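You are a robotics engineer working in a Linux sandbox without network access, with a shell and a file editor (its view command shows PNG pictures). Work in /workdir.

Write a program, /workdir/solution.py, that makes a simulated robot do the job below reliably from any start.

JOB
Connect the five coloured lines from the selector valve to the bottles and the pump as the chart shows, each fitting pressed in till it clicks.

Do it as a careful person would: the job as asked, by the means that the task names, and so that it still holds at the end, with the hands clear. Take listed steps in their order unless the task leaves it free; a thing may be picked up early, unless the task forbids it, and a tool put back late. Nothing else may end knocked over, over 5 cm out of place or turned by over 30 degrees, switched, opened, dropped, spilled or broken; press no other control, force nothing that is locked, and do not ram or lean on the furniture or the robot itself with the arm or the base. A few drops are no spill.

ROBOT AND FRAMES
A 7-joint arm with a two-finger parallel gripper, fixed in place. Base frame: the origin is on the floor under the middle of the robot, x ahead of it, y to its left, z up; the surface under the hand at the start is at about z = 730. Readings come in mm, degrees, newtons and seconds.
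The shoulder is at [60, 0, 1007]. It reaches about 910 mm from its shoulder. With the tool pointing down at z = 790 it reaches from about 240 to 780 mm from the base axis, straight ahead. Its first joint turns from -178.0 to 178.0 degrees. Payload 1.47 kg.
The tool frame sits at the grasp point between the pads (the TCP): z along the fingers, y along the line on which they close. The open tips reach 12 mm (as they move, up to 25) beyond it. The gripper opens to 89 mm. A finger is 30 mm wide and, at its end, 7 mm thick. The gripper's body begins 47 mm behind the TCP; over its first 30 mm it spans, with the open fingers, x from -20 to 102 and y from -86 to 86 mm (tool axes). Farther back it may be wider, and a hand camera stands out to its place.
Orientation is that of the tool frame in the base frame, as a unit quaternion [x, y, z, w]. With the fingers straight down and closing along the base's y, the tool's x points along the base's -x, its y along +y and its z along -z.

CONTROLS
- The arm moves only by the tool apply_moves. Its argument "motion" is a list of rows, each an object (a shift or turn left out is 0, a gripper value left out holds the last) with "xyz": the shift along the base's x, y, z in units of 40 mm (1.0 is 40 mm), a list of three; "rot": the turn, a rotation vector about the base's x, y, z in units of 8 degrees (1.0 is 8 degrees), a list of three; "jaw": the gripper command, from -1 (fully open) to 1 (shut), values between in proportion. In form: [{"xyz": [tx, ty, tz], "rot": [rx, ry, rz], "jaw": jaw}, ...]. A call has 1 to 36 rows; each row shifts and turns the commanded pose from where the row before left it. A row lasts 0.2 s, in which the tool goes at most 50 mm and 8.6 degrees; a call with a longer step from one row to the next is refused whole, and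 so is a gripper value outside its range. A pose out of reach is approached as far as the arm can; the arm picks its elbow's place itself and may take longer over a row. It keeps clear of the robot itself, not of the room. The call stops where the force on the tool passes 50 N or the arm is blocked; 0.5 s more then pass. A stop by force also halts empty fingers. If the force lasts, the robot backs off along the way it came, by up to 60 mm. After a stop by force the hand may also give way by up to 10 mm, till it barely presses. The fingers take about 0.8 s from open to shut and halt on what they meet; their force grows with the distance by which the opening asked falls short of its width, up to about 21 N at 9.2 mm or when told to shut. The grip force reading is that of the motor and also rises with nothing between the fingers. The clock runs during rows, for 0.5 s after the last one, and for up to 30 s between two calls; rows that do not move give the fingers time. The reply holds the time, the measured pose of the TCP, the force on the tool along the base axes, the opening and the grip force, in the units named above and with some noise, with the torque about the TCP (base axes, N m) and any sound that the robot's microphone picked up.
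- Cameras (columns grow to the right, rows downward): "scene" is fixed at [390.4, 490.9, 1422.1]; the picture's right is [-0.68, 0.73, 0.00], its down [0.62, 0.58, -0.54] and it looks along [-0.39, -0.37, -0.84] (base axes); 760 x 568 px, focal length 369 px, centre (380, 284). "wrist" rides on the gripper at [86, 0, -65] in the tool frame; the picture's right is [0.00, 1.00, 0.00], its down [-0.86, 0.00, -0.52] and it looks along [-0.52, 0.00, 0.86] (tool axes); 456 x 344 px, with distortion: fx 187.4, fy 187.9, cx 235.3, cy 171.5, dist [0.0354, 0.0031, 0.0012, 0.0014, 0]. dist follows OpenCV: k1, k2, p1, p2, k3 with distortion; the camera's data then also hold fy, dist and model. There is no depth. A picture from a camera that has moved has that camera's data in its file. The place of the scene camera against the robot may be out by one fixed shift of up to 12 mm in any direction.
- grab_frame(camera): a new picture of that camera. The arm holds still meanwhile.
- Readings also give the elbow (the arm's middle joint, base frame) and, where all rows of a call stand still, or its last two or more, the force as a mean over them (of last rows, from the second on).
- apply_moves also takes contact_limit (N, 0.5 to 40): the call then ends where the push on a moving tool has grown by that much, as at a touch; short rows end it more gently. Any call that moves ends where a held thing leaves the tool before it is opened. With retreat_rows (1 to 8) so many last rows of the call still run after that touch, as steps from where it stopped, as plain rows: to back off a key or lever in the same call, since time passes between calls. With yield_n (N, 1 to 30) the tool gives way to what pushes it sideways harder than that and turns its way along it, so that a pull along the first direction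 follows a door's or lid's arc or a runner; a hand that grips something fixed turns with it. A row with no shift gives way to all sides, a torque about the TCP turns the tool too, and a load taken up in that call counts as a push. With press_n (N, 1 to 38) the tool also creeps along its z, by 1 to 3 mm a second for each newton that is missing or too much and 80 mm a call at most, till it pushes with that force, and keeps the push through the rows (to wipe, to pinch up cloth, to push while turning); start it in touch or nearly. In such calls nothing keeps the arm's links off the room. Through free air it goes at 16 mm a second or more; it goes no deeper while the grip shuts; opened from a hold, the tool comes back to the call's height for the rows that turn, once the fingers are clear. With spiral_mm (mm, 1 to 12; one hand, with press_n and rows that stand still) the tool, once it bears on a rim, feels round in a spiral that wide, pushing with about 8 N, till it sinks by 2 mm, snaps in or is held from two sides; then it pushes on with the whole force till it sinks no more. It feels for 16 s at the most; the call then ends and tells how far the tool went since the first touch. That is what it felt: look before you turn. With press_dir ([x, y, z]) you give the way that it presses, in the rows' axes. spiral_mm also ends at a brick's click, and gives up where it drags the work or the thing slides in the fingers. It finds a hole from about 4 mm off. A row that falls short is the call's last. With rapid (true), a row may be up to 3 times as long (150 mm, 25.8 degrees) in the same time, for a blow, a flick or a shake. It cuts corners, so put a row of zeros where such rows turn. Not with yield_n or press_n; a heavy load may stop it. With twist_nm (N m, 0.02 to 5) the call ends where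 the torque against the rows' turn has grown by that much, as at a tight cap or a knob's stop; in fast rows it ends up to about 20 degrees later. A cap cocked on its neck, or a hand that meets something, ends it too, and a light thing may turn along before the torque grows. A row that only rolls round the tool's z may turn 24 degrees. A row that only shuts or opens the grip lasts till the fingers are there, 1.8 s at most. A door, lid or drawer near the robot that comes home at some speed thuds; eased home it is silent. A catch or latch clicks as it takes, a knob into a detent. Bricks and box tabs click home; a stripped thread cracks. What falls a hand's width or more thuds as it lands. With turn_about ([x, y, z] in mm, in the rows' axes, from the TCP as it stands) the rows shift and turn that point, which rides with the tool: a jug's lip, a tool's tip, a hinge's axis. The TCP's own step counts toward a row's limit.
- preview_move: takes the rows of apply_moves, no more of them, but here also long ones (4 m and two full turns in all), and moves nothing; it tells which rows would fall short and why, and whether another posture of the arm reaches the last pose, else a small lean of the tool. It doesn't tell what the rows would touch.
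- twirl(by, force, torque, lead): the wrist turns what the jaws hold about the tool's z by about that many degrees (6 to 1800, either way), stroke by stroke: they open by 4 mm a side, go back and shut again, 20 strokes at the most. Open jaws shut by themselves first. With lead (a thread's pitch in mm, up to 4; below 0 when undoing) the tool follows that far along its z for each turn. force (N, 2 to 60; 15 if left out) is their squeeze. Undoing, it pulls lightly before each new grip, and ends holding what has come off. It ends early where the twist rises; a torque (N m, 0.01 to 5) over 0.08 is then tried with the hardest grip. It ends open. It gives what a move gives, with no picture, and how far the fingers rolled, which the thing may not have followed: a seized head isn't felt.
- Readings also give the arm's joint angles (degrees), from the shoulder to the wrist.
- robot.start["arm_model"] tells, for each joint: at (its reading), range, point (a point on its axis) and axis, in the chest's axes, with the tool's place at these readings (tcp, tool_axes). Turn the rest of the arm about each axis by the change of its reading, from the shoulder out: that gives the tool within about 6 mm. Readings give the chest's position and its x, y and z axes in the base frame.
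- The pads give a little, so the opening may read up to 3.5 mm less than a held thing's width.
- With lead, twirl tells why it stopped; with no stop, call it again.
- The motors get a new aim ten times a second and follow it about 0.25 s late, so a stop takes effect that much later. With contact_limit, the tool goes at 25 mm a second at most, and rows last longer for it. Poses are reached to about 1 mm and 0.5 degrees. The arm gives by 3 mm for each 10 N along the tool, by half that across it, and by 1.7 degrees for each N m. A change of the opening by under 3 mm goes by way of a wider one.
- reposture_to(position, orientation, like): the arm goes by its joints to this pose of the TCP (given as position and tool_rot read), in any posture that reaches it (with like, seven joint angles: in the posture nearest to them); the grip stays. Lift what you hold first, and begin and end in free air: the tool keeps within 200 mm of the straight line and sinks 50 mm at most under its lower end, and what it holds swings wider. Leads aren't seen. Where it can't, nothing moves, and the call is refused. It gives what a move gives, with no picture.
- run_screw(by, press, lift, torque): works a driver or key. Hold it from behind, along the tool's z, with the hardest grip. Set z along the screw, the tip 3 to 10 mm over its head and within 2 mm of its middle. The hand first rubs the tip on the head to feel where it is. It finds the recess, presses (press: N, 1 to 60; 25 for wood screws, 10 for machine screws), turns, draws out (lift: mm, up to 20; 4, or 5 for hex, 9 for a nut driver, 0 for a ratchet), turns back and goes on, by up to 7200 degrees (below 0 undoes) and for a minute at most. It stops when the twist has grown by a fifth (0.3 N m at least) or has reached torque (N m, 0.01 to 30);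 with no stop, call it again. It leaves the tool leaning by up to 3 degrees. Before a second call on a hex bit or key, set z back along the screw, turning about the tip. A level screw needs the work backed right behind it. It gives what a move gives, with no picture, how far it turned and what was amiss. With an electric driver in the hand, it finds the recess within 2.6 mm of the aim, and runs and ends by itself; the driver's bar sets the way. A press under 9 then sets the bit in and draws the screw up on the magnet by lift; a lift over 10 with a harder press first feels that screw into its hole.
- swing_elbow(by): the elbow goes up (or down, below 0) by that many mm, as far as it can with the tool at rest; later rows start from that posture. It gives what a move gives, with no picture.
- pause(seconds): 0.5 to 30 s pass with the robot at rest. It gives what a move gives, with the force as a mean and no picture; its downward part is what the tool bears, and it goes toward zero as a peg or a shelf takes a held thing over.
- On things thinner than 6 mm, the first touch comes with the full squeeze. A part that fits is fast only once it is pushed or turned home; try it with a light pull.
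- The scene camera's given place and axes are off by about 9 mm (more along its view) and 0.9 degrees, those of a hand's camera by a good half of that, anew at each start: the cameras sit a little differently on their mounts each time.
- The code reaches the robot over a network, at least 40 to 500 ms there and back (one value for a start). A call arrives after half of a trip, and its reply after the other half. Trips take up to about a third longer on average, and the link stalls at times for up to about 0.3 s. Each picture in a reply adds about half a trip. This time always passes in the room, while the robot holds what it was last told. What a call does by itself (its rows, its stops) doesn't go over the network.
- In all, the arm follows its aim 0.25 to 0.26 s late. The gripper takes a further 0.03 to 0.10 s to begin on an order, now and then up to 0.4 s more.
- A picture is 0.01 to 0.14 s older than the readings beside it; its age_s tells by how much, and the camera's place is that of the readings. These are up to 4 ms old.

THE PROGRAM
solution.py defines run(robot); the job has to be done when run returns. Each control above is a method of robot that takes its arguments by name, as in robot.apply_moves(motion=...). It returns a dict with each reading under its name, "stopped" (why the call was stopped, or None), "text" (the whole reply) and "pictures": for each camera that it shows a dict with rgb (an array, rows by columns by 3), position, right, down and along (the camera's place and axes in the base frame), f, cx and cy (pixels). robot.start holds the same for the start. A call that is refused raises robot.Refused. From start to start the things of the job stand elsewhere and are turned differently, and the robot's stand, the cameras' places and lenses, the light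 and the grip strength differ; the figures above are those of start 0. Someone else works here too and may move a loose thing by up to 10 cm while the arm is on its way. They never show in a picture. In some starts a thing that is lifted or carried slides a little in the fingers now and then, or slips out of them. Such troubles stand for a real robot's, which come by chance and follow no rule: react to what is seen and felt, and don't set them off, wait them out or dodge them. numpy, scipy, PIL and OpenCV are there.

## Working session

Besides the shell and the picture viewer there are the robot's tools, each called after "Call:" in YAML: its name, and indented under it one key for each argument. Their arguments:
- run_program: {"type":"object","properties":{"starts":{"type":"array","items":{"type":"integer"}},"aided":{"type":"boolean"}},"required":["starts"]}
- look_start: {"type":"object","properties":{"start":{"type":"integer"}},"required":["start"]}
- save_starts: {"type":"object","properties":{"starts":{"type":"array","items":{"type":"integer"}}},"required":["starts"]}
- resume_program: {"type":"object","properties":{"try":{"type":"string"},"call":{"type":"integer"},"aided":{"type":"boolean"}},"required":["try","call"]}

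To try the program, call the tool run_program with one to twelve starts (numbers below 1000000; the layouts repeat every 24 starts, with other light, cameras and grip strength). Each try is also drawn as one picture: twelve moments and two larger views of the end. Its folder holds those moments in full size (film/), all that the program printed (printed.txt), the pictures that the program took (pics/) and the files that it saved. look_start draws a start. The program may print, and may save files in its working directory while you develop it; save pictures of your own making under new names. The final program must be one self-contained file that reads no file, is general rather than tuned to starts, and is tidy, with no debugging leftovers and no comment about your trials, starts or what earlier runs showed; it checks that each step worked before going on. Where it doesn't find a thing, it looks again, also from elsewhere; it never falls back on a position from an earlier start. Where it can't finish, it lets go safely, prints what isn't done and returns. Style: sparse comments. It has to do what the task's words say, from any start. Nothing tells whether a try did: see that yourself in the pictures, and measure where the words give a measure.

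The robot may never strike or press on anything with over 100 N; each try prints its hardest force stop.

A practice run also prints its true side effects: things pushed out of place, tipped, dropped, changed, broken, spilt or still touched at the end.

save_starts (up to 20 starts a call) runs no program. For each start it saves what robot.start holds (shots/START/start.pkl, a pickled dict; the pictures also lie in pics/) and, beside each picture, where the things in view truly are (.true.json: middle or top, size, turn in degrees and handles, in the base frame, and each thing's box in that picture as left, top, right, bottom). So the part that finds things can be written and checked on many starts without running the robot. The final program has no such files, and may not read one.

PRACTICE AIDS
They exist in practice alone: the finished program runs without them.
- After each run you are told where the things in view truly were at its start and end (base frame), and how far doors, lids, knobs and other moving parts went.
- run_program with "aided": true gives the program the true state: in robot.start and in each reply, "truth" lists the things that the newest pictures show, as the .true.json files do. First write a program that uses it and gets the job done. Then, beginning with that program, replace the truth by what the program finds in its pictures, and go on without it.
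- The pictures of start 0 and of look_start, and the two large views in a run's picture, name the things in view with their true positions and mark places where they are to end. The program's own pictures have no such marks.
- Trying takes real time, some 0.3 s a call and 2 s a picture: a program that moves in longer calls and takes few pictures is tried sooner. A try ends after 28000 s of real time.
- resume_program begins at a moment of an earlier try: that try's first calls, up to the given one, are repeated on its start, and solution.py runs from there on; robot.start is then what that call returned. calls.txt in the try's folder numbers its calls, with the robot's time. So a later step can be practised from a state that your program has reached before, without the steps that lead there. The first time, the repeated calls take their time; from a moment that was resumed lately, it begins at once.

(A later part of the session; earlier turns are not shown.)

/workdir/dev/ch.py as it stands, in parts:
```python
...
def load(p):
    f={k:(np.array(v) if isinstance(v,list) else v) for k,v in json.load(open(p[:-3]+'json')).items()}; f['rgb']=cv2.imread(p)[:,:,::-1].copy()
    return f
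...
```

```bash
cd /workdir && cat src/10_geom.py src/30_view.py
```

```text
"""Plugs the coloured lines into the selector valve, the bottles and the pump as the chart shows.

Lengths are in mm and angles in degrees, in the robot's base frame.
"""
import itertools
from dataclasses import dataclass

import cv2
import numpy as np
from scipy import ndimage
from scipy.optimize import least_squares, linear_sum_assignment
from scipy.spatial import KDTree
from scipy.spatial.transform import Rotation

TABLE = 730.0
UP = np.array([0.0, 0.0, 1.0])

# Ports: height over the table; the valve's ports lie on a circle.
PORT_HEIGHT = {"valve": 60.0, "pump": 100.0, "bottle": 110.0}
PORT_CIRCLE = 38.0

# Labels: how far behind its port each lies, and its width.
LABEL = {"pump": (41.5, 54.0), "bottle": (-17.0, 37.0)}

# Fittings: lengths of nose, body and cone, and radii.
NOSE, BODY, CONE = 10.0, 22.0, 8.0
NOSE_R, BODY_R, TUBE_R = 2.5, 6.5, 2.0

# A tube runs straight for STUB from a fitting's middle. From there it drags the other fitting
# along when that is farther than TAUT, and pushes it away when it is nearer than SLACK.
TUBE, STUB, TAUT, SLACK = 360.0, 65.0, 330.0, 235.0
GIVE = 10.0
PAINT = {"red": (205, 72, 68), "yellow": (230, 193, 60), "green": (66, 152, 92), "blue": (64, 102, 192)}
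COLOURS = [*PAINT, "white"]

# Tracing a tube: the step, and what a hidden stretch counts for.
STRIDE, UNSEEN = 6.0, 0.12

# Fingers, nearly shut: reach beyond the TCP and half width.
FINGER_TIP, FINGER_HALF = 25.0, 14.5
WIDE, AJAR = 89.0, 23.0

# Grips: how far the fingers lean from square to a fitting, and roll about it.
# At a low port only a good lean keeps the hand off the table.
LOW_GRIPS = [(20, 0), (15, 0), (15, 3), (15, -3)]
HIGH_GRIPS = [(16, 0), (10, 0), (4, 0), (10, 6), (10, -6), (4, 6), (4, -6), (6, 10), (6, -10), (12, 10), (12, -10)]


class Trouble(Exception):
    """A step did not work."""


def unit(v):
    return v / np.linalg.norm(v, axis=-1, keepdims=True)


def heading(angle):
    return np.stack([np.cos(np.radians(angle)), np.sin(np.radians(angle)), np.zeros_like(angle, float)], -1)


def bearing(v):
    return np.degrees(np.arctan2(v[..., 1], v[..., 0]))


def wrap(angle):
    return (angle + 180.0) % 360.0 - 180.0


def at_height(p, z):
    return p * (1, 1, 0) + z * UP


def apart(p, q):
    return np.linalg.norm((p - q)[..., :2], axis=-1)


def turn(vector):
    return Rotation.from_rotvec(vector, degrees=True).as_matrix()


def tool_axes(yaw, pitch, roll=0.0):
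    """Fingers down and camera toward yaw; pitch swings the fingers up that way, roll sideways."""
    ahead = heading(yaw)
    side = np.cross(ahead, UP)
    return turn(ahead * roll) @ turn(side * pitch) @ np.column_stack([ahead, side, -UP])


def waypoints(stops, step, swing):
    """Poses (position, stance) after the first stop, at most so many mm and degrees apart."""
    poses = []
    for (p, s), (q, t) in zip(stops, stops[1:]):
        s, t = np.array(s, float), np.array(t, float)
        count = int(max(np.linalg.norm(q - p) / step, np.linalg.norm(t - s) / swing)) + 1
        poses += [(p + (q - p) * k / count, s + (t - s) * k / count) for k in range(1, count + 1)]
    return poses


@dataclass
class Block:
    """An upright obstacle: a rectangle grown by a radius."""
    centre: np.ndarray
    top: float
    radius: float = 0.0
    half: tuple = (0.0, 0.0)
    yaw: float = 0.0

    def beside(self, points):
        axes = np.column_stack([heading(self.yaw), heading(self.yaw + 90)])
        out = np.abs((points - self.centre) @ axes) - self.half
        return np.linalg.norm(np.maximum(out, 0), axis=-1) + np.minimum(out.max(-1), 0) - self.radius

    def corners(self):
        rim = [self.centre + self.radius * heading(self.yaw + a) + turn(self.yaw * UP) @ (np.sign(heading(a)) * (*self.half, 0))
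               for a in range(15, 360, 30)]
        return np.array([at_height(p, z) for p in rim for z in (TABLE, self.top)])

    def distance(self, points):
        side, above = self.beside(points), points[..., 2] - self.top
        return np.hypot(np.maximum(side, 0), np.maximum(above, 0)) + np.minimum(np.maximum(side, above), 0)


class Cloud:
    """Points on hanging tubes as an obstacle, which gives way a little."""

    def __init__(self, tubes):
        points = np.vstack([np.zeros((1, 3))] + tubes)
        self.tree, self.flat = KDTree(points), KDTree(points[:, :2])

    def beside(self, points):
        return self.flat.query(points[..., :2])[0] + GIVE

    def distance(self, points):
        return self.tree.query(points)[0] + GIVE


def finger_balls(gap):
    return np.array([(x, s * (gap / 2 + 4), z, r) for s in (-1, 1) for x in (-10, 0, 10)
                     for z, r in ((20, 4.5), (10, 5.5), (0, 6))])


def hand_balls(gap):
    """Spheres (x, y, z, radius) in the tool frame that cover the hand behind its fingertips."""
    balls = [(89, 0, -82, 21), (58, 0, -104, 8), (0, 0, -175, 42), (0, 0, -215, 40), (0, 0, -255, 40)]
    for s in (-1, 1):
        balls += [(x, s * (gap / 2 + y), z, 8) for x in (-7, 7) for y, z in ((5, -12), (10, -28))]
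        balls += [(0, s * (gap / 2 + 24), -33, 9), (0, s * (gap / 2 + 39), -45, 10)]
        balls += [(-46, 8 * s, z, 12) for z in (-91, -109)]
        for x, y, z in ((10, 38, -58), (15, 37, -85), (19, 35, -112), (22, 32, -140)):
            balls += [(s * x, k * y, z, 13) for k in (-1, -0.5, 0, 0.5, 1)]
    return np.array(balls, float)


def clearance(blocks, balls, position, axes):
    centres = position + balls[:, :3] @ axes.T
    return min((float((b.distance(centres) - balls[:, 3]).min()) for b in blocks), default=np.inf)


class Camera:
    """The hand camera. Its mount is a shift from the TCP and a turn, both in its own stated axes."""

    def __init__(self, arm):
        self.arm = arm
        picture = arm.robot.start["pictures"]["wrist"]
        stated = np.column_stack([picture[k] for k in ("right", "down", "along")])
        self.nominal = np.concatenate([(picture["position"] - arm.position) @ stated, np.zeros(3)])
        self.mount = self.nominal.copy()
        self.place = (picture["position"] - arm.position) @ arm.axes
        self.sight = picture["along"] @ arm.axes

    def look(self):
        self.arm.note(self.arm.robot.pause(seconds=0.5))
        return View(self, self.arm.robot.grab_frame(camera="wrist")["pictures"]["wrist"])

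    def look_at(self, point, distance, yaw, pitch):
        position = point - tool_axes(yaw, pitch) @ (self.place + self.sight * distance)
        self.arm.travel(position, (yaw, pitch, 0.0))
        return self.look()

    def tour(self, aims):
        """Views for those aims of look_at that the arm can reach."""
        for aim in aims:
            try:
                view = self.look_at(*aim)
            except Trouble as e:
                dbg('tour', aim, e)
                continue
            yield view


class View:
    """A white-balanced picture of the hand camera, with the pose that it was taken from."""

    def __init__(self, camera, picture):
        self.camera = camera
        self.tcp, self.tool, self.opening = camera.arm.position, camera.arm.axes, camera.arm.opening
        self.stated = np.column_stack([picture[k] for k in ("right", "down", "along")])
        self.focal = np.array([picture["f"], picture.get("fy", picture["f"])])
        self.middle = np.array([picture["cx"], picture["cy"]])
        self.dist = np.array(picture.get("dist", np.zeros(5)), float)
        rgb = np.asarray(picture["rgb"], np.float32)
        lit = rgb[(rgb.min(2) > 45) & (rgb.max(2) < 245)]
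        cast = lit / lit.mean(1, keepdims=True)
        grey = np.abs(cast - 1).max(1) < 0.12
        self.rgb = rgb / np.median(cast[grey], axis=0) if grey.sum() > 500 else rgb
        self.tints, self.thin = {}, {}

    def tint(self, colour):
        """For each pixel, about 1 where it has a line's colour and 0 where it has not."""
        if colour not in self.tints:
            if colour == "white":
                light = self.rgb.min(2)
                around = cv2.medianBlur(light.clip(0, 255).astype(np.uint8), 45).astype(np.float32)
                tint = (light - around) / np.minimum(0.8 * around, 250 - around).clip(40, None)
            else:
                chroma = self.rgb - self.rgb.mean(2, keepdims=True)
                paint = PAINT[colour] - np.mean(PAINT[colour])
                astray = np.linalg.norm(np.cross(chroma, unit(paint)), axis=2)
                tint = (chroma @ unit(paint) - 1.5 * np.maximum(astray - 6, 0)) / np.linalg.norm(paint)
            self.tints[colour] = tint.clip(0, 1.2).astype(np.float32)
        return self.tints[colour]

    def ridges(self, colour):
        """The thin parts of a tint."""
        if colour not in self.thin:
            tint = cv2.GaussianBlur(self.tint(colour), (0, 0), 0.8)
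            broad = cv2.morphologyEx(tint, cv2.MORPH_OPEN, np.ones((11, 11), np.uint8))
            self.thin[colour] = np.where(self.unblocked() > 0, tint - broad + UNSEEN * broad, UNSEEN)
        return self.thin[colour]

    def pose(self, mount=None):
        mount = self.camera.mount if mount is None else mount
        return self.tcp + self.stated @ mount[:3], self.stated @ turn(mount[3:])

    def project(self, points, mount=None):
        origin, axes = self.pose(mount)
        local = (points - origin) @ axes
        x, y = np.moveaxis(local[..., :2] / np.maximum(local[..., 2:], 1.0), -1, 0).clip(-4, 4)
        k1, k2, p1, p2, k3 = self.dist
        r2 = x * x + y * y
        gain = 1 + r2 * (k1 + r2 * (k2 + r2 * k3))
        bent = [x * gain + 2 * p1 * x * y + p2 * (r2 + 2 * x * x),
                y * gain + 2 * p2 * x * y + p1 * (r2 + 2 * y * y)]
        return np.stack(bent, -1) * self.focal + self.middle

    def rays(self, pixels):
        """Where the pixels' rays meet the plane one unit before the camera."""
        return cv2.undistortPoints(((np.array(pixels) - self.middle) / self.focal)[:, None], np.eye(3), self.dist)[:, 0]

    def unblocked(self, blocks=()):
        """Mask of the pixels that neither the hand nor the blocks cover."""
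        mask = np.ones(self.rgb.shape[:2], np.uint8)
        inner, reach = self.opening / 2 - 1, FINGER_TIP + 1 - 12 * (self.opening / WIDE) ** 3
        boxes = [((-25, 25), (-52, 52), (-60, -44))]
        for s in (-1, 1):
            boxes += [((-16, 16), (s * inner, s * (inner + 14)), (-25, reach)),
                      ((-16, 16), (s * inner * 0.6, s * (inner + 24)), (-48, -12)),
                      ((-8, 8), (s * inner, s * (inner + 50)), (-55, -25))]
        solids = [self.tcp + np.array(list(itertools.product(*box))) @ self.tool.T for box in boxes]
        for corners in solids + [block.corners() for block in blocks]:
            cv2.fillConvexPoly(mask, cv2.convexHull(self.project(corners).round().astype(np.int32)), 0)
        return mask


class Plan:
    """A view redrawn as seen from above, on the level plane through centre; yaw points up in it."""

    def __init__(self, view, centre, reach, step, yaw=0.0, blocks=()):
        ticks = np.arange(-round(reach / step), round(reach / step) + 1) * step
        self.step, self.yaw = step, yaw
        self.points = centre - ticks[:, None, None] * heading(yaw) + ticks[None, :, None] * heading(yaw - 90)
        self.radius = np.hypot(*np.meshgrid(ticks, ticks))
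        self.pixels = view.project(self.points).astype(np.float32)
        self.rgb = self.redraw(view.rgb)
        self.seen = cv2.remap(view.unblocked(blocks), self.pixels, None, cv2.INTER_NEAREST) > 0

    def redraw(self, image):
        return cv2.remap(image, self.pixels, None, cv2.INTER_LINEAR, borderMode=cv2.BORDER_REPLICATE)

    def ring(self, inner, outer):
        ticks = np.arange(-int(outer / self.step), int(outer / self.step) + 1) * self.step
        radius = np.hypot(*np.meshgrid(ticks, ticks))
        return ((radius >= inner) & (radius <= outer)).astype(np.uint8)

    def ring_mean(self, image, inner, outer):
        kernel = self.ring(inner, outer)
        return cv2.filter2D(image.astype(np.float32), -1, kernel / kernel.sum())


def peaks(score, least, spacing, most=8):
    """Indices of the local maxima of a score, best first, so many cells apart."""
    score, found = score.copy(), []
    while score.max() > least and len(found) < most:
        index = np.unravel_index(score.argmax(), score.shape)
        found.append(index)
        cv2.circle(score, index[::-1], spacing, least - 1, -1)
    return found


def sample(image, pixels, outside=0):
    return ndimage.map_coordinates(image, np.moveaxis(pixels, -1, 0)[::-1], order=1, cval=outside)
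```

```bash
cd /workdir && cat src/60_lines.py src/90_run.py
```

```text
@dataclass(eq=False)
class Fitting:
    """The middle of a fitting's body, and its axis toward the nose."""
    colour: str
    centre: np.ndarray
    axis: np.ndarray
    quality: float = 0.0

    @property
    def tip(self):
        return self.centre + self.axis * (BODY / 2 + NOSE)

    @property
    def tail(self):
        return self.centre - self.axis * (BODY / 2 + CONE)

    @property
    def dip(self):
        return float(np.degrees(np.arcsin(-self.axis[2])))

    def in_tool(self, position, axes):
        return Fitting(self.colour, (self.centre - position) @ axes, self.axis @ axes)

    def outline(self, view, pixels):
        """Signed distances of pixels from the coloured part and from the nose."""
        side = unit(np.cross(self.axis, UP))
        angles = np.radians(np.arange(0, 360, 15))
        circle = np.outer(np.cos(angles), side) + np.outer(np.sin(angles), np.cross(side, self.axis))
        end = -BODY / 2 - CONE
        rims = np.array([(BODY / 2, NOSE_R), (BODY / 2 + NOSE, NOSE_R), (-BODY / 2, 6.0), (BODY / 2, 6.0),
                         (-BODY / 2, 5.5), (end, 2.9), (end, TUBE_R), (end - 20, TUBE_R)])
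        # The underside is in shadow, so the colour shows a little high.
        drawn = view.project(self.centre + UP + rims[:, :1, None] * self.axis + rims[:, 1:, None] * circle)
        angles = angles + np.radians(bearing((drawn[3] - drawn[2]).mean(0)))
        normals = np.array([np.cos(angles), np.sin(angles)])
        support = (drawn.reshape(4, -1, 2) @ normals).max(1)
        distance = ((pixels @ normals)[:, None] - support).max(2)
        return distance[:, 1:].min(1), distance[:, 0]


class Patch:
    """The pixels of a view around a fitting."""

    def __init__(self, view, fitting, blocks):
        self.view = view
        scale = view.focal[0] / max((fitting.centre - view.pose()[0]) @ view.pose()[1][:, 2], 60)
        reach = int(32 * scale)
        pixels = np.mgrid[-reach:reach + 1, -reach:reach + 1].reshape(2, -1).T + view.project(fitting.centre).astype(int)
        near = np.minimum(*fitting.outline(view, pixels)) < 2 + 4 * scale
        behind = view.project(fitting.tail - np.outer((0, 16), fitting.axis))
        near &= np.linalg.norm(pixels - behind[0], axis=1) < np.linalg.norm(pixels - behind[1], axis=1)
        clear = sample(view.unblocked(blocks), pixels) > 0
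        self.usable = (near & clear).sum() > max(0.8 * near.sum(), 60)
        self.pixels = pixels[near & clear]
        self.values = sample(view.tint(fitting.colour), self.pixels)

    def misfit(self, fitting, blur):
        """What is left of the tint after taking out the fitting's silhouette, as a share of the whole."""
        body, nose = (0.5 - 0.5 * np.tanh(d / blur) for d in fitting.outline(self.view, self.pixels))
        shape = body + nose * (1 - body) * {"yellow": 0.3, "white": 0.15}.get(fitting.colour, 0)
        strength = max(shape @ self.values / (shape @ shape + 1e-6), 0.35)
        return (self.values - strength * shape) / (np.linalg.norm(self.values) + 0.1)


def fit_fitting(guess, views, blocks):
    """Moves a fitting until its silhouette matches the views; its quality tells how well it does."""
    def posed(x):
        return Fitting(guess.colour, x[:3], heading(x[3]) * np.cos(np.radians(x[4])) - UP * np.sin(np.radians(x[4])))

    def misfit(x):
        dip = np.radians(x[4])
        resting = TABLE + max(BODY_R * np.cos(dip) + BODY / 2 * abs(np.sin(dip)), (BODY / 2 + NOSE) * np.sin(dip) + 2)
        prior = [(x[2] - resting) / 30, x[4] / leeway, (x[5] - 1.2) / 6]
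        return np.concatenate([patch.misfit(posed(x), x[5]) for patch in patches] + [prior])

    x = np.array([*guess.centre, bearing(guess.axis), guess.dip, 1.3])
    leeway = 300
    for last in (False, False, True):
        patches = [patch for patch in (Patch(view, posed(x), blocks) for view in views) if patch.usable]
        if last or not patches:
            break
        x = x + least_squares(lambda step: misfit(x + step), np.zeros(6), x_scale=(2, 2, 2, 8, 8, 0.2), ftol=1e-3, max_nfev=12).x
        # A fitting that looks nearly level lies on one of its flats.
        leeway = 10 if abs(x[4]) < 11 else 300
    fitting = posed(x)
    fitting.quality = 1 - float(np.median([np.linalg.norm(patch.misfit(fitting, x[5])) for patch in patches] or [1]))
    return fitting


def trace_tube(views, colour, start, direction, length):
    """Follows a tube through the views; each row holds a point on it and how plainly that shows."""
    bends = np.array([np.zeros(3)] + [size * heading(a) for size in (0.12, 0.3) for a in range(0, 360, 45)])
    paths, ways, total = np.array([[[*start, 1.0]]]), direction[None], np.zeros(1)
    for _ in range(int(length / STRIDE)):
        side = unit(np.cross(ways, (0.02, 0.01, 1.0)))
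        ways = unit(ways[:, None] + bends[:, :1] * side[:, None] + bends[:, 1:2] * np.cross(ways, side)[:, None])
        points = paths[:, -1:, :3] + STRIDE * ways
        shown = np.sort([np.log(0.06 + sample(view.ridges(colour), view.project(points), UNSEEN)) for view in views], 0)
        plain = np.minimum(shown.mean(0), shown[-2]) - 0.15 * np.maximum(TABLE - points[..., 2], 0)
        total = (total[:, None] + plain - 3 * (bends ** 2).sum(1)).ravel()
        steps = np.dstack([points, np.exp(plain) - 0.06]).reshape(-1, 4)
        order = np.argsort(-total)[:600]
        keep = order[np.sort(np.unique((steps[order, :3] // 1.5) @ (1e8, 1e4, 1), return_index=True)[1])[:100]]
        paths = np.concatenate([paths[keep // len(bends)], steps[keep, None]], 1)
        ways, total = ways.reshape(-1, 3)[keep], total[keep]
    return paths[0, 1:]


class Survey:
    """The fittings that lie on the table and their tubes, from several views."""

    def __init__(self, views, bench, free_ends):
        self.views, self.blocks = views, bench.blocks
        self.floor = bench.place(*np.mgrid[-320:100:5, -360:360:5][..., None])
        self.open_table = Block(bench.place(-180, 15), TABLE, 0, (110, 230), bench.yaw)
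        self.hanging = Cloud([self.carve(colour, 17)[0] for colour in COLOURS if colour not in free_ends])
        self.fittings, self.tubes = {}, {}
        plans = [Plan(view, bench.place(-130, 0, BODY_R), 420, 1.6, blocks=self.blocks) for view in views]
        for plan in plans:
            # Any nearer are the robot's stand and the floor.
            plan.seen &= (plan.points - bench.valve) @ heading(bench.yaw) > -360
        for colour, count in free_ends.items():
            guesses = self.guesses(colour, plans)
            found = [fit_fitting(guess, views, self.blocks) for guess in guesses[:count + 1]]
            self.fittings[colour] = []
            for fitting in sorted(found, key=lambda f: -f.quality):
                new = all(apart(fitting.centre, other.centre) > 12 for other in self.fittings[colour])
                if new and fitting.quality > 0.55 and fitting.centre[2] > TABLE + BODY_R / 2:
                    self.fittings[colour].append(fitting)
            ends = self.fittings[colour] = self.fittings[colour][:count]
            traces = [trace_tube(views, colour, end.tail, -end.axis, TUBE / max(len(ends), 1)) for end in ends or guesses[:1]]
            self.tubes[colour] = np.vstack([np.zeros((0, 3))] + [plain_part(trace)[:, :3] for trace in traces])

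    def carve(self, colour, lowest):
        """Points above that height at which the views agree on a stretch of tube, and how plainly it shows there."""
        white = colour == "white"
        images = [np.where(view.unblocked(self.blocks if white else ()), cv2.dilate(view.ridges(colour), None), np.nan)
                  for view in self.views]
        heights, layers = np.arange(lowest, 200, 5), []
        for height in heights:
            points = self.floor + height * UP
            shown = np.array([sample(image, view.project(points), np.nan) for image, view in zip(images, self.views)])
            votes = (shown > 0.25).sum(0)
            agreed = (votes >= 2 + white) & (votes > 0.7 * np.isfinite(shown).sum(0))
            agreed[agreed] = np.min([block.distance(points[agreed]) for block in self.blocks], 0) > 8
            layers.append(agreed * np.nansum(shown, 0))
        plain = np.dstack(layers)
        pieces = ndimage.label(ndimage.binary_dilation(plain), np.ones((3, 3, 3)))[0]
        lengths = np.array([0] + [max(pieces[box].shape[:2]) for box in ndimage.find_objects(pieces)])
        i, j, k = np.nonzero(plain * (lengths[pieces] > 9))
        return self.floor[i, j] + np.outer(heights[k], UP), plain[i, j, k]

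    def line_from(self, fitting):
        """Points along a fitting and its tube; the third is the fitting's middle."""
        tube = plain_part(trace_tube(self.views, fitting.colour, fitting.tail, -fitting.axis, TUBE))[:, :3]
        return np.vstack([fitting.centre - np.outer(np.arange(-2, 4) * STRIDE, fitting.axis), tube])

    def whole_tube(self, colour):
        """A tube traced both ways from where it shows best, as a list that is empty if none shows."""
        points, shown = self.carve(colour, 2)
        trusted = self.trusted(colour, points)
        points, shown = points[trusted], shown[trusted]
        if len(points) < 10:
            return []
        tubes = []
        for _ in range(5):
            seed = points[shown.argmax()]
            distance = np.linalg.norm(points - seed, axis=1)
            along = np.linalg.svd(points[distance < 25] - seed)[2][0]
            back, forth = (plain_part(trace_tube(self.views, colour, seed, way, TUBE + STUB)) for way in (-along, along))
            tube = np.vstack([back[::-1], [*seed, 0], forth])
            tubes += [tube[first:first + int((TUBE + STUB) / STRIDE)] for first in range(len(back) + 1)]
            shown = shown * (distance > 50)
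        return [max(tubes, key=lambda tube: (tube[:, 3] - 0.17).sum() + apart(tube[0], tube[-1]) / 40)[:, :3]]

    def trusted(self, colour, points):
        """Where a tube can be told by its colour alone; labels, holders and the chart are white too."""
        return (colour != "white") | (self.open_table.beside(points) < 0)

    def guesses(self, colour, plans):
        """Thick places of that colour with a tube leading off, the likeliest first."""
        plan, seen = plans[0], np.array([plan.seen for plan in plans])
        layers = np.sqrt([plan.redraw(view.tint(colour)) for plan, view in zip(plans, self.views)])
        tint = ((layers * seen).sum(0) / seen.sum(0).clip(1, None)).astype(np.float32) ** 2
        offsets = plan.points[:41, :41] - plan.points[20, 20]
        yaws, scores = range(0, 180, 15), []
        for yaw in yaws:
            along, across = np.abs(offsets @ heading(yaw)), np.abs(offsets @ heading(yaw + 90))
            body = (along < 12) & (across < 6)
            around = (along < 24) & (across < 13) & ~body
            scores.append(cv2.filter2D(tint, -1, body / body.sum() - 1.5 * around / around.sum()))
        scores, guesses = np.dstack(scores), []
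        for index in peaks(scores.max(2), 0.1, 15, 14):
            centre, along = plan.points[index], heading(yaws[scores[index].argmax()])
            plain = [np.percentile(trace_tube(self.views, colour, centre + 16 * way, way, 66)[2:, 3], 35) for way in (-along, along)]
            if max(plain) > 0.17:
                axis = along if plain[0] > plain[1] else -along
                guesses.append(Fitting(colour, centre + 2 * axis, axis, scores[index].max()))
        return guesses

    def others(self, colour):
        """Points on the tubes of the other colours, where they are down on the table."""
        points = np.vstack([np.zeros((1, 3))] + [tube for c, tube in self.tubes.items() if c != colour])
        return points[points[:, 2] < TABLE + 22]

    def clutter(self, *fittings):
        """The hanging tubes and the other fittings, as obstacles."""
        return [self.hanging] + [Block(f.centre, f.centre[2] + BODY_R, 4.5, (15, 0), bearing(f.axis))
                                 for ends in self.fittings.values() for f in ends if f not in fittings]

    def cover(self, colour, points):
        """How strongly another line's colour shows on top of these points."""
        def shown(c):
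            return np.median([sample(view.tint(c), view.project(points)) for view in self.views], 0)

        return max((shown(other) - shown(colour)).max(initial=0) for other in self.tubes)


def plain_part(trace):
    """A traced tube up to where it fades."""
    return trace[:np.argmax(np.cumsum(np.append(0, np.minimum(trace[:, 3], 0.3) - 0.15)))]


class Job:
    """Looks, does the next thing, and looks again until every line is connected."""

    def __init__(self, arm):
        self.arm, self.camera = arm, Camera(arm)
        self.bench = Bench(arm, self.camera)
        info(ports=[(p.kind, p.point, p.name) for p in self.bench.ports], yaw=self.bench.yaw)
        self.setbacks, self.misses, self.tried = dict.fromkeys(COLOURS, 0), [], []
        survey = self.look_over()
        if not all(survey.fittings.values()):
            survey = self.look_over(widely=True)
        if not any(survey.fittings.values()):
            raise Trouble("the lines were not found")
        self.planner = Planner(arm, self.bench, survey)
        self.hand = Hand(arm, self.camera, self.planner)

    def ports(self, colour):
        return [port for port in self.bench.ports if port.colour == colour]

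    def open_lines(self):
        return [colour for colour in COLOURS if not all(port.plugged for port in self.ports(colour))]

    def look_over(self, widely=False):
        bench = self.bench
        aims = [(-225, 150, 360, 20), (-215, 0, 385, 5), (-225, -150, 360, 20)]
        if (self.arm.position - bench.valve) @ heading(bench.yaw + 90) < 0:
            aims.reverse()
        if widely:
            aims += [(-200, -310, 400, 15), (-20, -170, 440, 28), (0, 50, 440, 28), (-120, 290, 420, 25), (-40, -30, 470, 45)]
        info(step='overview', round=_LOG['calls'])
        aims = [(bench.place(ahead, left), far, bench.yaw, pitch) for ahead, left, far, pitch in aims]
        views = list(self.camera.tour(aims))
        if len(views) < 2:
            self.arm.straighten()
            views = list(self.camera.tour(aims))
        if len(views) < 2:
            raise Trouble("the arm cannot get to where it sees the bench")
        for port in bench.ports:
            if port.plugged and sum(locate_port(view, port.kind, port.point, 2) is not None for view in views) > 1:
                dbg('UNPLUGGED', port)
                port.plugged = False
        self.arm.blocks = bench.blocks + [Block(port.point, port.point[2] + BODY + CONE, BODY_R)
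                                          for port in bench.ports if port.plugged]
        free_ends = {colour: sum(not port.plugged for port in self.ports(colour)) for colour in self.open_lines()}
        return Survey(views, bench, free_ends)

    def next_lines(self):
        """A line that has been begun; else those whose valve ports are farthest back, since a fitting bars the way past it."""
        lines = [colour for colour in self.open_lines() if self.setbacks[colour] < 10]
        depth = {colour: self.ports(colour)[0].point @ heading(self.bench.yaw) for colour in lines}
        return ([colour for colour in lines if any(port in self.hand.ways_in for port in self.ports(colour))][:1]
                or [colour for colour in lines if depth[colour] > max(depth.values()) - 35])

    def anchor(self, colour, end):
        """What holds a line's other end in place, and how far from it this end likes to lie."""
        plugged = [port.point for port in self.ports(colour) if port.plugged]
        return (plugged[0], 285) if plugged else (end, TUBE)

    def best_move(self, lines):
        survey = self.planner.survey
        fittings = [fitting for colour in lines for fitting in survey.fittings[colour] if self.missed(fitting) < 2]
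        if min(self.setbacks[colour] for colour in lines) < 3:
            fittings = [fitting for fitting in fittings if not doubles_back(survey.line_from(fitting), 2)]
        else:
            # As a last resort the hand may brush hanging tubes aside.
            survey.hanging = Cloud([])
        moves = [self.planner.move(fitting, port, partner) for fitting in fittings
                 for port, partner in itertools.permutations(self.ports(fitting.colour)) if not port.plugged]
        report(self, lines, moves, min(filter(None, moves), key=self.reluctance, default=None))
        return min(filter(None, moves), key=self.reluctance, default=None)

    def missed(self, fitting):
        return sum(apart(fitting.centre, spot) < 15 for spot in self.misses)

    def reluctance(self, move):
        fitting = move.fitting
        return move.cost + 10 * self.setbacks[fitting.colour] + 60 * self.missed(fitting) + 300 * max(0.72 - fitting.quality, 0)

    def step(self, lines):
        move = self.best_move(lines)
        if not move:
            self.planner.survey = self.look_over(widely=True)
            move = self.best_move(lines)
        colour = move.fitting.colour if move else min(lines, key=self.setbacks.get)
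        try:
            if move:
                self.hand.plug(move)
                return
            self.bring_out(colour)
        except Trouble as trouble:
            print(f"{colour} line: {trouble}")
            dbg('TROUBLE', trouble)
            if move:
                self.misses.append(move.fitting.centre)
            if self.hand.held and self.arm.opening > 1:
                self.hand.put_back()
            self.hand.let_go()
        self.setbacks[colour] += 1

    def pinches(self, colour):
        """For each loose end: its line, where to pinch it, what anchors it and where it is to lie."""
        planner, survey = self.planner, self.planner.survey
        ends = survey.fittings[colour]
        lines = [survey.line_from(end) for end in ends]
        if not ends:
            far_from = self.anchor(colour, self.bench.valve)[0]
            lines = [max(tube, tube[::-1], key=lambda line: np.linalg.norm(line[0] - far_from)) for tube in survey.whole_tube(colour)]
        for line in lines:
            anchor, distance = self.anchor(colour, line[-1])
            pinch = planner.pinch(colour, line, survey.clutter(*ends), self.tried) or planner.pinch(colour, line, [], self.tried)
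            if pinch:
                yield line, pinch, anchor, planner.best_spot(colour, anchor, distance, line[0])

    def bring_out(self, colour):
        """Moves an end that cannot be grasped for plugging into the open; failing that, begins the line anew."""
        seated = [port for port in self.ports(colour) if port.plugged]
        options = list(self.pinches(colour))
        if seated and (not options or self.setbacks[colour] % 4 == 3):
            self.hand.lay_out(seated[0])
        elif options:
            line, pinch, anchor, spot = min(options, key=lambda option: option[1][0])
            self.tried.append(line[pinch[0]])
            self.hand.fetch(line, pinch, anchor, spot, bool(self.planner.survey.fittings[colour]))
        else:
            self.misses, self.tried = [], []
            raise Trouble("there is no way to get hold of it")

    def work(self):
        for _ in range(40):
            lines = self.next_lines()
            if not lines:
                break
            self.step(lines)
            self.planner.survey = self.look_over(widely=not self.open_lines())


def run(robot):
    arm, job = Arm(robot), None
    try:
        job = Job(arm)
        job.work()
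    except (Trouble, robot.Refused) as trouble:
        print(f"Stopped: {trouble}")
        arm.jaws(AJAR)
    left = job.open_lines() if job else COLOURS
    print(f"Not connected: the {', '.join(left)} line(s)." if left else "All five lines are connected.")
```

```bash
cd /workdir && cat src/80_hand.py; cat dev/hooks.py; cat final.py; ls shots | tr '\n' ' '
```

```text
class Hand:
    """Picks fittings up, presses them into ports, and pulls lines into the open."""

    def __init__(self, arm, camera, planner):
        self.arm, self.camera, self.planner = arm, camera, planner
        self.held, self.idle = None, arm.force
        self.holds, self.ways_in = {}, {}

    def pick(self, fitting, grip, later=()):
        arm, planner = self.arm, self.planner
        position, stance = grasp_pose(fitting, grip)
        arm.jaws(AJAR)
        arm.follow(arm.way_to(at_height(position + 60 * fitting.axis, TABLE + 190), stance * (1, 0, 0))
                   or arm.way_to(at_height(position, TABLE + 190), stance))
        info(step='over', colour=fitting.colour)
        views = [self.camera.look()]
        seen = fit_fitting(fitting, views, ())
        if seen.quality < 0.45 or apart(seen.centre, fitting.centre) > 8:
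            raise Trouble("the fitting is no longer where it was seen")
        arm.follow(arm.way_to(position + 35 * UP, stance, later))
        info(step='pre')
        views.append(self.camera.look())
        seen = fit_fitting(fitting, views, ())
        dbg('close', round(seen.quality, 2), seen.centre - fitting.centre, round(seen.dip))
        if apart(seen.centre, fitting.centre) < 3:
            seen = fit_fitting(fitting, views + planner.survey.views, planner.bench.blocks)
        dbg('fresh', round(seen.quality, 2), seen.centre - fitting.centre, round(seen.dip), round(fitting.dip))
        if seen.quality < 0.45 or apart(seen.centre, fitting.centre) > 8 or planner.grasp(seen, [grip], fitting)[0] is None:
            raise Trouble("the fitting is no longer where it was seen")
        position, stance = grasp_pose(seen, grip)
        stance[0] = arm.stance[0] + wrap(stance[0] - arm.stance[0])
        if arm.glide(position + 5 * UP, stance, pace=5, contact_limit=6) or np.linalg.norm(arm.force) > 6:
            raise Trouble("the fingers came down on something")
        arm.settle_at(position, stance)
        dbg('touch', arm.position - position, arm.force)
        arm.jaws(0)
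        dbg('grasp', arm.position - position, arm.force, arm.opening)
        held = seen.in_tool(arm.position, arm.axes)
        if abs(arm.opening - 2 * BODY_R) < 2:
            self.held = Fitting(held.colour, held.centre * (1, 0, 1), unit(held.axis * (1, 0, 1)))
            arm.trail = []
            arm.glide(position + 25 * UP, pace=8)
        self.check_grip()

    def check_grip(self):
        if abs(self.arm.opening - 2 * BODY_R) >= 2:
            raise Trouble("the fingers do not hold the fitting well")

    def plug(self, move):
        arm, port = self.arm, move.port
        self.pick(move.fitting, move.grip, move.stops)
        info(step='grasp'); self.camera.look()
        arm.follow(arm.route(move.stops[:-1], move.stops[-1:]), holding=True)
        self.check_grip()
        info(step='front', held=(self.held.centre, self.held.axis)); self.camera.look()
        yaw = move.stops[-1][1][0]
        if arm.glide(*over_port(self.held, port, yaw, 10), pace=12):
            raise Trouble("the hand was held up on its way")
        self.seat(port, yaw)
        self.holds[port], self.held, port.plugged = self.held, None, True
        self.ways_in[port] = move.stops[3:-1] + [(arm.position, arm.stance)]
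        self.release()
        # A tug at the tube draws its other end partly out.
        tugged, arm.strain = arm.strain > 4.5, 0.0
        if tugged and move.partner.plugged:
            self.press_again(move.partner)

    def regrip(self, port):
        """Goes back to a seated fitting by the way that it came, and takes hold of it."""
        arm = self.arm
        first, *stops, (position, stance) = self.ways_in[port]
        stops.append((position - 50 * tool_axes(*stance)[:, 2], stance))
        dbg('TROUBLE regrip', port.name)
        arm.follow(arm.way_to(*first, stops))
        arm.follow(arm.route(stops, [(position, stance)]))
        info(step='again'); self.camera.look()
        if not self.slip_to(position + 3 * UP):
            raise Trouble("the hand was held up on its way")
        arm.jaws(0)
        dbg('again', arm.position - position, arm.force, arm.opening)

    def press_again(self, port):
        self.regrip(port)
        self.check_grip()
        self.ease(self.idle + 13 * UP)
        self.ease(self.idle + UP)
        self.release()

    def lay_out(self, port):
        """Draws a line's seated end out again, lifts the whole line and lays it down in the open."""
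        arm = self.arm
        self.regrip(port)
        self.ease(self.idle)
        if arm.glide(arm.position + 22 * UP, pace=1, contact_limit=18) or arm.opening < BODY_R:
            dbg('stuck', arm.force, arm.opening)
            self.ease(self.idle)
            self.release()
            self.press_again(port)
            raise Trouble("its seated end does not come out")
        dbg('drawn', arm.force, arm.opening)
        port.plugged = False
        arm.follow(arm.route(self.ways_in[port][-2::-1]), holding=True)
        self.held = self.holds[port]
        arm.follow(next(filter(None, map(arm.route, self.planner.lanes(port.colour))), []), holding=True)
        info(step='laid'); self.camera.look()
        self.let_go()

    def seat(self, port, yaw):
        """Feels for the hole around where it should be, and presses the fitting in."""
        position, stance = over_port(self.held, port, yaw, 0)
        self.idle, light = self.arm.force, 14 if port.kind == "valve" else 20
        grid = [(1.5 * i - 0.6, 1.7 * (j + i % 2 / 2)) for i in range(-4, 5) for j in range(-3, 3)]
        for along, across in sorted(grid, key=lambda g: np.hypot(g[0] + 0.4, 1.8 * g[1]))[:17]:
            aim = position + along * heading(yaw) + across * heading(yaw + 90)
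            for side in (0, 75, -75, 180, 30, None):
                clicked, sunk, jump = self.press(aim, stance, 26 if side is None else light)
                # A fitting jumps home as it clicks, unless a tube is caught under its shoulder.
                if clicked and (jump > 2.9 or side is None) and self.holds_fast(3 if side is None else 0.5):
                    return
                self.withdraw(aim)
                if sunk < 4 or side is None:
                    break
                self.clear_port(aim, heading(yaw + side))
        raise Trouble("the fitting did not go in")

    def press(self, aim, stance, force):
        """Pushes down in steps; tells if it clicked, and how far it sank since the first touch and in the last two steps."""
        arm = self.arm
        arm.settle_at(aim + 2.5 * UP, stance)
        arm.sounds, touched, depths = "", np.inf, [0.0, 0.0]
        trace = []
        for _ in range(22):
            push = arm.force - self.idle
            stopped = arm.shift(np.array([0.2 * push[0], 0.2 * push[1], -2.0]))
            push, depth = arm.force - self.idle, aim[2] - arm.position[2]
            depths.append(depth)
            trace.append((round(depth, 1), round(push[2], 1)))
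            if push[2] > 1.2:
                touched = min(touched, depth)
            if "snap" in arm.sounds or push[2] > (force if depth - touched > 0.8 else 6.5):
                break
            if stopped or min(depth, touched) > 0.7 * NOSE or depth > 1.5 * NOSE:
                self.withdraw(aim)
                raise Trouble("the fitting has shifted in the fingers")
        dbg('press', ' '.join(f'{a}/{b}' for a, b in trace), (arm.position - aim)[:2], arm.opening)
        return "snap" in arm.sounds, depth - touched, depth - depths[-3]

    def holds_fast(self, play):
        """Tries the fitting with a light pull, and presses it home again."""
        arm = self.arm
        self.ease(self.idle + UP)
        seat = arm.position[2]
        self.ease(self.idle - 3.5 * UP)
        dbg('pull', arm.force - self.idle, round(arm.position[2] - seat, 1))
        if arm.position[2] > seat + 4 or "pop" in arm.sounds:
            return False
        self.ease(self.idle + 12 * UP)
        dbg('home', arm.force - self.idle, round(arm.position[2] - seat, 1))
        home = arm.position[2] < seat + play
        self.ease(self.idle + UP)
        return home

    def withdraw(self, aim):
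        self.ease(self.idle)
        self.arm.glide(at_height(self.arm.position, aim[2] + 5), pace=6)
        self.check_grip()

    def clear_port(self, aim, side):
        """Lifts the fitting so that its tube settles anew, then comes in low and ploughs other tubes off the port."""
        arm = self.arm

        def farthest(way):
            ends = (aim + reach * way for reach in (28, 21, 14))
            return next((end for end in ends if self.planner.clear([(p, arm.stance) for p in (aim, end, end + 70 * UP)], 1)), aim)

        dbg('TROUBLE clear port', farthest(-side) - aim, farthest(side) - aim)
        arm.settle_at(aim + 0.5 * UP)
        self.plough(farthest(-side))
        for point in (arm.position + 70 * UP, arm.position):
            arm.glide(point, pace=5, contact_limit=4)
        self.plough(farthest(side))
        self.plough(aim)
        info(step='plough'); self.camera.look()
        self.check_grip()

    def plough(self, goal):
        """Skims toward the goal, a little higher wherever the nose catches."""
        arm = self.arm
        for _ in range(60):
            if apart(goal, arm.position) < 1.5:
                break
            way = heading(bearing(goal - arm.position))
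            arm.shift(0.7 * UP - 0.3 * way if np.linalg.norm(arm.force - self.idle) > 1.8 else 1.5 * way)
        dbg('   at', arm.position - goal, arm.force)

    def release(self):
        """Backs away from a seated fitting, and feels for a way out if a tube is looped round a finger."""
        arm = self.arm
        _, side, along = arm.axes.T
        slack = arm.position - 14 * along + 2 * UP
        arm.jaws(AJAR)
        for way in (-46 * along, 90 * UP, 75 * UP + 45 * side, 75 * UP - 45 * side, 60 * (UP - along)):
            arm.glide(slack, pace=5)
            if self.slip_to(slack + way):
                break
            dbg('TROUBLE hooked', arm.position - slack, arm.force)

    def slip_to(self, goal):
        """Moves gently; False if something keeps pulling at the hand."""
        for _ in range(8):
            if not self.arm.glide(goal, pace=5, contact_limit=3):
                break
            if np.linalg.norm(self.arm.force) > 2.5:
                return False
        return True

    def ease(self, goal):
        """Moves until the force on the tool is about the goal."""
        for _ in range(8):
            excess = self.arm.force - goal
            if np.linalg.norm(excess) < 1.8:
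                break
            self.arm.shift(np.clip(excess * (0.15, 0.15, 0.45), -5, 5))

    def put_back(self):
        self.arm.retrace()
        self.arm.glide(at_height(self.arm.position, TABLE + 33), pace=6, contact_limit=8)

    def let_go(self):
        self.arm.jaws(AJAR)
        self.held = None
        self.arm.glide(self.arm.position - 45 * self.arm.axes[:, 2], pace=10)

    def fetch(self, line, pinch, anchor, spot, end_seen):
        """Pinches a line and brings its first end to the spot; an end that is not seen is lifted well clear."""
        arm = self.arm
        index, position, stance = pinch
        arm.jaws(AJAR)
        arm.travel(position + 30 * UP, stance)
        info(step='pinch'); self.camera.look()
        arm.glide(position, pace=6, contact_limit=10)
        arm.jaws(0)
        dbg('pinch', index, len(line), position, stance, arm.opening, arm.force, end_seen)
        if arm.opening < 1:
            raise Trouble("the fingers missed the line")
        traced = np.inf if end_seen else (len(line) - index) * STRIDE + np.linalg.norm(line[-1] - anchor) - 30
        leash = max(min(traced, TUBE - index * STRIDE), 50)
        loose = max(TUBE - leash, 20)
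        back = heading(bearing(anchor - spot))
        swing = wrap(bearing(back) - bearing(line[index + 2] - line[index - 2]))
        aside = np.clip(arm.stance[0] + swing - arm.outward(spot), -150, 150)

        def within_leash(point, height):
            rise = np.clip(TABLE + height - anchor[2], -0.8 * leash, 0.8 * leash)
            reach = min(apart(point, anchor), np.sqrt(leash ** 2 - rise ** 2))
            return anchor + reach * heading(bearing(point - anchor)) + rise * UP

        def route(yaw):
            stops, turned = [(arm.position + 5 * UP, arm.stance)], np.array([yaw, 0, 0])
            if loose > 140 or not end_seen:
                stops += [(within_leash(position, 130 + loose), arm.stance * (1, 0, 0)), (within_leash(spot, 130 + loose), turned)]
            for height in np.arange(36 + 0.15 * loose, 130 + loose, 15):
                goal = within_leash(spot + 0.7 * loose * back, height)
                low = [(goal, stops[-1][1]), (goal, turned)]
                if self.planner.clear(stops[-1:] + low, 2):
                    return arm.route(stops + low)
            return arm.route(stops)

        arm.glide(arm.position + 25 * UP, pace=8)
        arm.follow(next(filter(None, (route(arm.outward(spot) + share * aside) for share in (1, 0.7, 0.3))), []))
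        info(step='fetched'); self.camera.look()
        self.let_go()




# ---- development hooks ----
import pickle as _pickle, time as _time, traceback as _tb, sys as _sys
np.set_printoptions(precision=2, suppress=True, linewidth=160)
_LOG = dict(views=[], notes=[], calls=0, clock=0)
_OUT = open('dbg.txt', 'w')
def dbg(*a): print(f"[{_LOG['calls']} {_LOG['clock']:.0f}s v{len(_LOG['views'])-1}]", *a, file=_OUT, flush=True)
class _Spy:
    def __init__(s, r): s._r = r; s.start = r.start; s.Refused = r.Refused; s.truth = r.start.get('truth')
    def __getattr__(s, n):
        f = getattr(s._r, n)
        def g(**k):
            try: r = f(**k)
            except s._r.Refused as e:
                dbg('REFUSED', n, e); raise
            _LOG['calls'] += 1; _LOG['clock'] = r.get('clock', _LOG['clock'])
            if n == 'grab_frame': s.truth = r.get('truth')
            if r.get('heard'): dbg('heard', r['heard'])
            if r.get('stopped') and 'as much as was asked' not in r['stopped']: dbg('stopped', n, r['stopped'])
            if n == 'reposture_to' and np.abs(np.array(r['joint angles']) - k['like']).max() > 12: dbg('posture', np.array(k['like']).round(), r['joint angles'])
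            if 'position' in r: _LOG['notes'].append((_LOG['calls'], n, r['clock'], r['position'], r.get('mean force', r['wrist_force']), r['opening'], r['joint angles'], r['moment']))
            return r
        return g
_vinit = View.__init__
def _vi(self, camera, picture):
    _vinit(self, camera, picture)
    fr = _sys._getframe(1); names = []
    while fr and len(names) < 4: names.append(fr.f_code.co_name); fr = fr.f_back
    tag = [n for n in names if n not in ('look', 'look_at', '__init__')]
    self.truth = getattr(camera.arm.robot, 'truth', None)
    _LOG['views'].append(dict(picture, p=self.tcp, R=self.tool, opening=self.opening, truth=self.truth, tag=(tag or [''])[0], call=_LOG['calls'], info=dict(_LOG.get('info', {}))))
    _LOG['camera'] = camera
View.__init__ = _vi
_run = run
def run(robot):
    t = _time.time()
    try: _run(_Spy(robot))
    except Exception: _tb.print_exc(file=_sys.stdout)
    finally:
        cam = _LOG.pop('camera', None)
        for v in _LOG['views']: v['mount'] = cam.mount; v['nominal'] = cam.nominal
        _pickle.dump(_LOG['views'], open('frames.pkl', 'wb')); _pickle.dump({k: v for k, v in _LOG.items() if k != 'views'}, open('log.pkl', 'wb'))
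        dbg('real time', round(_time.time() - t), 'cpu', round(_time.process_time()), 'MB', _res.getrusage(0).ru_maxrss // 1000)
def info(**k): _LOG.setdefault('info', {}).update(k)
def uvof(b): return lambda p: ((np.array(p) - at_height(b.valve, TABLE)) @ turn(b.yaw * UP)).round().astype(int).tolist()
def report(job, lines, moves, move):
    b = job.bench; uv = lambda p: ((np.array(p) - at_height(b.valve, TABLE)) @ turn(b.yaw * UP)).round().astype(int).tolist()
    s = job.planner.survey
    dbg('seen', {c: [(uv(f.centre), round(wrap(bearing(f.axis) - b.yaw)), round(f.dip), round(f.quality, 2)) for f in s.fittings[c]] for c in lines})
    if len(moves) > 1: dbg('costs', [(m.fitting.colour[0], uv(m.fitting.centre)[1], m.port.name, round(m.cost)) for m in moves if m], 'cover', {c: round(float(s.cover(c, s.tubes[c])), 2) for c in lines})
    if move:
        info(port=move.port.name)
        dbg('MOVE', move.fitting.colour, move.port.name, 'grip', move.grip, 'hi', uv(move.stops[1][0]), 'via', uv(move.stops[2][0]), 'front', uv(move.stops[3][0]), 'yaw', round(move.stops[-1][1][0] - b.yaw))
import os as _os, re as _re, resource as _res
_N = int((_re.findall(r'start(\d+)', _os.getcwd()) or [0])[0])
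if 2000 <= _N < 3000:
    # forced faults: drops while carrying, and wrong in-hand poses
    _rng = np.random.default_rng(_N); _plug = Hand.plug; _leg = Arm.leg; _pick = Hand.pick; _st = dict(n=0, drop=None)
    _when = dict(zip(_rng.choice(11, 3, replace=False), ('drop', 'drop', 'slide')))
    def _pk(self, f, g, later=()):
        _st['drop'] = None; _pick(self, f, g, later); kind = _when.get(_st['n']); _st['n'] += 1
        if kind == 'drop': _st['drop'] = int(_rng.integers(0, len(self.arm.route(later[:-1], later[-1:])) or 1))
        if kind == 'slide':
            d = _rng.uniform(-1, 1, 3) * (4, 0, 9); dbg('TROUBLE forced slide', d); self.held = Fitting(self.held.colour, self.held.centre + d, self.held.axis)
    def _lg(self, *a):
        if _st['drop'] is not None:
            _st['drop'] -= 1
            if _st['drop'] < 0:
                _st['drop'] = None; dbg('TROUBLE forced drop at', self.position, self.stance); self.jaws(40); self.robot.pause(seconds=1); self.jaws(0)
        return _leg(self, *a)
    Hand.pick = _pk; Arm.leg = _lg
if 5000 <= _N < 5100:
    _pick = Hand.pick
    def _pk(self, *a): _pick(self, *a); self.arm.strain = 9
    Hand.pick = _pk
if 5100 <= _N < 5200:
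    # the green line's ends count as missed twice, so that it has to be brought out
    _step = Job.step
    def _sp(self, lines):
        if 'green' in lines and not _LOG.get('forced'):
            _LOG['forced'] = 1; self.misses += [f.centre for f in self.planner.survey.fittings['green']] * 2
        _step(self, lines)
    Job.step = _sp
if 7000 <= _N < 7300:
    # the second end of each line is dropped once over its port; below 7200 the line must then be laid out anew
    _seat = Hand.seat; _step = Job.step; _st = dict(dropped=set(), due=None)
    def _se(self, port, yaw):
        if port.colour not in _st['dropped'] and any(p.plugged and p.colour == port.colour for p in self.planner.bench.ports):
            _st['dropped'].add(port.colour); _st['due'] = port.colour; dbg('TROUBLE forced drop over', port.name)
            self.arm.jaws(30); self.arm.robot.pause(seconds=1); self.arm.jaws(0); raise Trouble('forced drop')
        _seat(self, port, yaw)
    def _sp(self, lines):
        if 7100 <= _N < 7200 and len(self.open_lines()) < 5: raise Trouble('enough')
        if _N >= 7200 and (len(self.open_lines()) < 3 or _LOG['calls'] > 1500): raise Trouble('enough')
        if _st['due'] and _N < 7200:
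            c, _st['due'] = _st['due'], None; self.best_move = lambda l: None; self.pinches = lambda c: []
            _step(self, lines); del self.best_move, self.pinches
        else: _step(self, lines)
    Hand.seat = _se; Job.step = _sp
import glob,re
s=''.join(open(f).read() for f in sorted(glob.glob('/workdir/src/*.py')))
s=s.replace('except Trouble as e:','except Trouble:')
s=''.join(l for l in s.splitlines(True) if not re.match(r'\s*(dbg\(|info\(|report\(|trace = \[\]|trace\.append)',l))
assert not re.search(r'dbg|_LOG|\binfo\(|report\(',s)
compile(s,'s','exec'); open('/workdir/solution.py','w').write(s.rstrip()+'\n')
0 1 10 11 12 13 14 15 16 17 18 19 2 20 21 22 23 28 3 3000 3001 3002 3003 3004 3005 3006 3007 3008 3009 3010 3011 3012 3013 3014 3015 3016 3017 3018 3019 3020 3021 3022 3023 3024 3025 3026 3027 3028 3029 3030 3031 3032 3033 3034 3035 3036 3037 3038 3039 3040 3041 3042 3043 3044 3045 3046 3047 3048 3049 3050 3051 3052 3053 3054 3055 3056 3057 3058 3059 3060 3061 3062 3063 3064 3065 3066 3067 3068 3069 3070 3071 3072 3073 3074 3075 3076 3077 3078 3079 3080 3081 3082 3083 3084 3085 3086 3087 3088 3089 3090 3091 3092 3093 3094 3095 3096 3097 3098 3099 3100 3101 3102 3103 3104 3105 3106 3107 3108 3109 3110 3111 3112 3113 3114 3115 3116 3117 3118 3119 38 4 4243 4247 5 6 7 7200 7206 7219 8 9 
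```

```bash
cd /workdir && cat > /tmp/s.py <<'E'
import pickle,glob,numpy as np
rows=[]
for f in glob.glob('shots/*/start.pkl'):
    s=pickle.load(open(f,'rb')); n=int(f.split('/')[1])
    p=np.array(s['position']); sh=np.array(s['arm_model']['point'][0])+s['chest position']
    rows.append((np.degrees(np.arctan2(*(p-sh)[1::-1])),n,p.round().tolist(),s['joint angles'],s['tool_rot']))
rows.sort()
for r in rows[:4]+rows[-14:]: print(round(r[0]),*r[1:])
print(len(rows), np.histogram([r[0] for r in rows],bins=range(0,181,10))[0])
E
python3 /tmp/s.py; ls runs | tail -8; head -c 2500 runs/065_start7206/dbg.txt
```

```text
16 3117 [424.0, 106.0, 1030.0] [88.9, -40.8, -54.7, 123.8, -32.4, 83.9, -134.1] [0.0, 1.0, 0.0, 0.0]
19 3093 [376.0, 108.0, 1093.0] [68.6, -36.1, -34.6, 121.4, -19.5, 89.6, -140.4] [0.0, 1.0, 0.0, 0.0]
19 3083 [443.0, 135.0, 1014.0] [86.5, -28.0, -56.3, 122.6, -23.8, 75.2, -139.9] [0.0, 1.0, 0.0, 0.0]
24 3035 [356.0, 133.0, 1100.0] [64.8, -34.7, -28.1, 121.8, -15.6, 89.7, -138.8] [0.0, 1.0, 0.0, 0.0]
116 3026 [-165.0, 470.0, 1084.0] [101.8, 9.0, 15.4, 87.0, -2.4, 84.3, -62.7] [0.0, 1.0, 0.0, 0.0]
117 3036 [-142.0, 403.0, 1024.0] [121.4, -5.3, -4.6, 113.5, -0.5, 71.8, -63.1] [0.0, 1.0, 0.0, 0.0]
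117 3092 [-149.0, 411.0, 1087.0] [134.8, -3.5, -17.2, 101.0, -1.0, 82.4, -62.2] [0.0, 1.0, 0.0, 0.0]
120 3066 [-152.0, 361.0, 1100.0] [123.8, -11.4, -3.0, 107.2, -0.6, 84.1, -59.1] [0.0, 1.0, 0.0, 0.0]
121 3105 [-142.0, 342.0, 1082.0] [119.6, -15.7, 0.8, 114.2, 0.2, 81.5, -59.6] [0.0, 1.0, 0.0, 0.0]
122 3076 [-160.0, 357.0, 1078.0] [136.0, -11.8, -12.7, 110.9, -2.6, 80.6, -56.1] [0.0, 1.0, 0.0, 0.0]
122 3018 [-228.0, 466.0, 1028.0] [92.9, 16.2, 33.9, 89.5, -9.2, 77.1, -52.1] [0.0, 1.0, 0.0, 0.0]
122 3057 [-161.0, 357.0, 1067.0] [136.0, -11.9, -12.8, 112.8, -2.7, 78.8, -56.0] [0.0, 1.0, 0.0, 0.0]
123 3032 [-233.0, 452.0, 1061.0] [82.0, 17.0, 49.3, 86.4, -12.9, 82.5, -48.3] [0.0, 1.0, 0.0, 0.0]
124 3006 [-254.0, 470.0, 1076.0] [83.1, 27.6, 57.6, 74.7, -23.0, 89.6, -42.4] [0.0, 1.0, 0.0, 0.0]
124 6 [-257.0, 468.0, 997.0] [88.0, 23.2, 44.9, 88.9, -16.8, 74.8, -45.0] [0.0, 1.0, 0.001, 0.0]
125 3084 [-267.0, 463.0, 993.0] [89.8, 23.3, 44.1, 89.1, -16.7, 74.3, -43.9] [0.0, 1.0, 0.001, 0.0]
128 3108 [-288.0, 450.0, 1048.0] [85.3, 28.5, 58.6, 79.2, -24.1, 85.4, -37.5] [0.0, 1.0, 0.0, 0.0]
128 7206 [-290.0, 448.0, 996.0] [83.1, 29.6, 58.9, 87.5, -25.6, 77.4, -35.7] [0.0, 1.0, 0.0, 0.0]
151 [ 0  3  9 11 19 14 11 22 13 14 17  7 11  0  0  0  0  0]
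062_start4246
062_start4247
064_start7123
064_start7127
065_start7200
065_start7206
065_start7210
065_start7219
[0 0s v-1] REFUSED reposture_to it found no way there; nothing moved
[1 2s v-1] REFUSED reposture_to it found no way there; nothing moved
[2 5s v-1] REFUSED reposture_to it found no way there; nothing moved
[3 7s v-1] REFUSED reposture_to it found no way there; nothing moved
[6 11s v0] valve? []
[6 11s v0] tour (array([-15.03, 534.85, 790.  ]), 400, np.float64(97.99774057830301), 31) the arm has no way there
[6 11s v0] tour (array([-440.57,  202.41,  790.  ]), 400, np.float64(157.99774057830302), 31) the arm has no way there
[6 11s v0] tour (array([262.41, 500.77, 790.  ]), 400, np.float64(67.99774057830301), 31) the arm has no way there
[6 11s v0] tour (array([-150.88,  497.18,  790.  ]), 400, np.float64(112.99774057830301), 31) the arm has no way there
[6 11s v0] tour (array([-371.15,  325.1 ,  790.  ]), 400, np.float64(142.99774057830302), 31) the arm has no way there
[6 11s v0] tour (array([-474.65,  -75.03,  790.  ]), 400, np.float64(187.99774057830302), 31) the arm has no way there
[6 11s v0] tour (array([485.64, 332.54, 790.  ]), 400, np.float64(37.99774057830301), 31) the arm has no way there
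[7 14s v0] real time 8 cpu 2 MB 126
```

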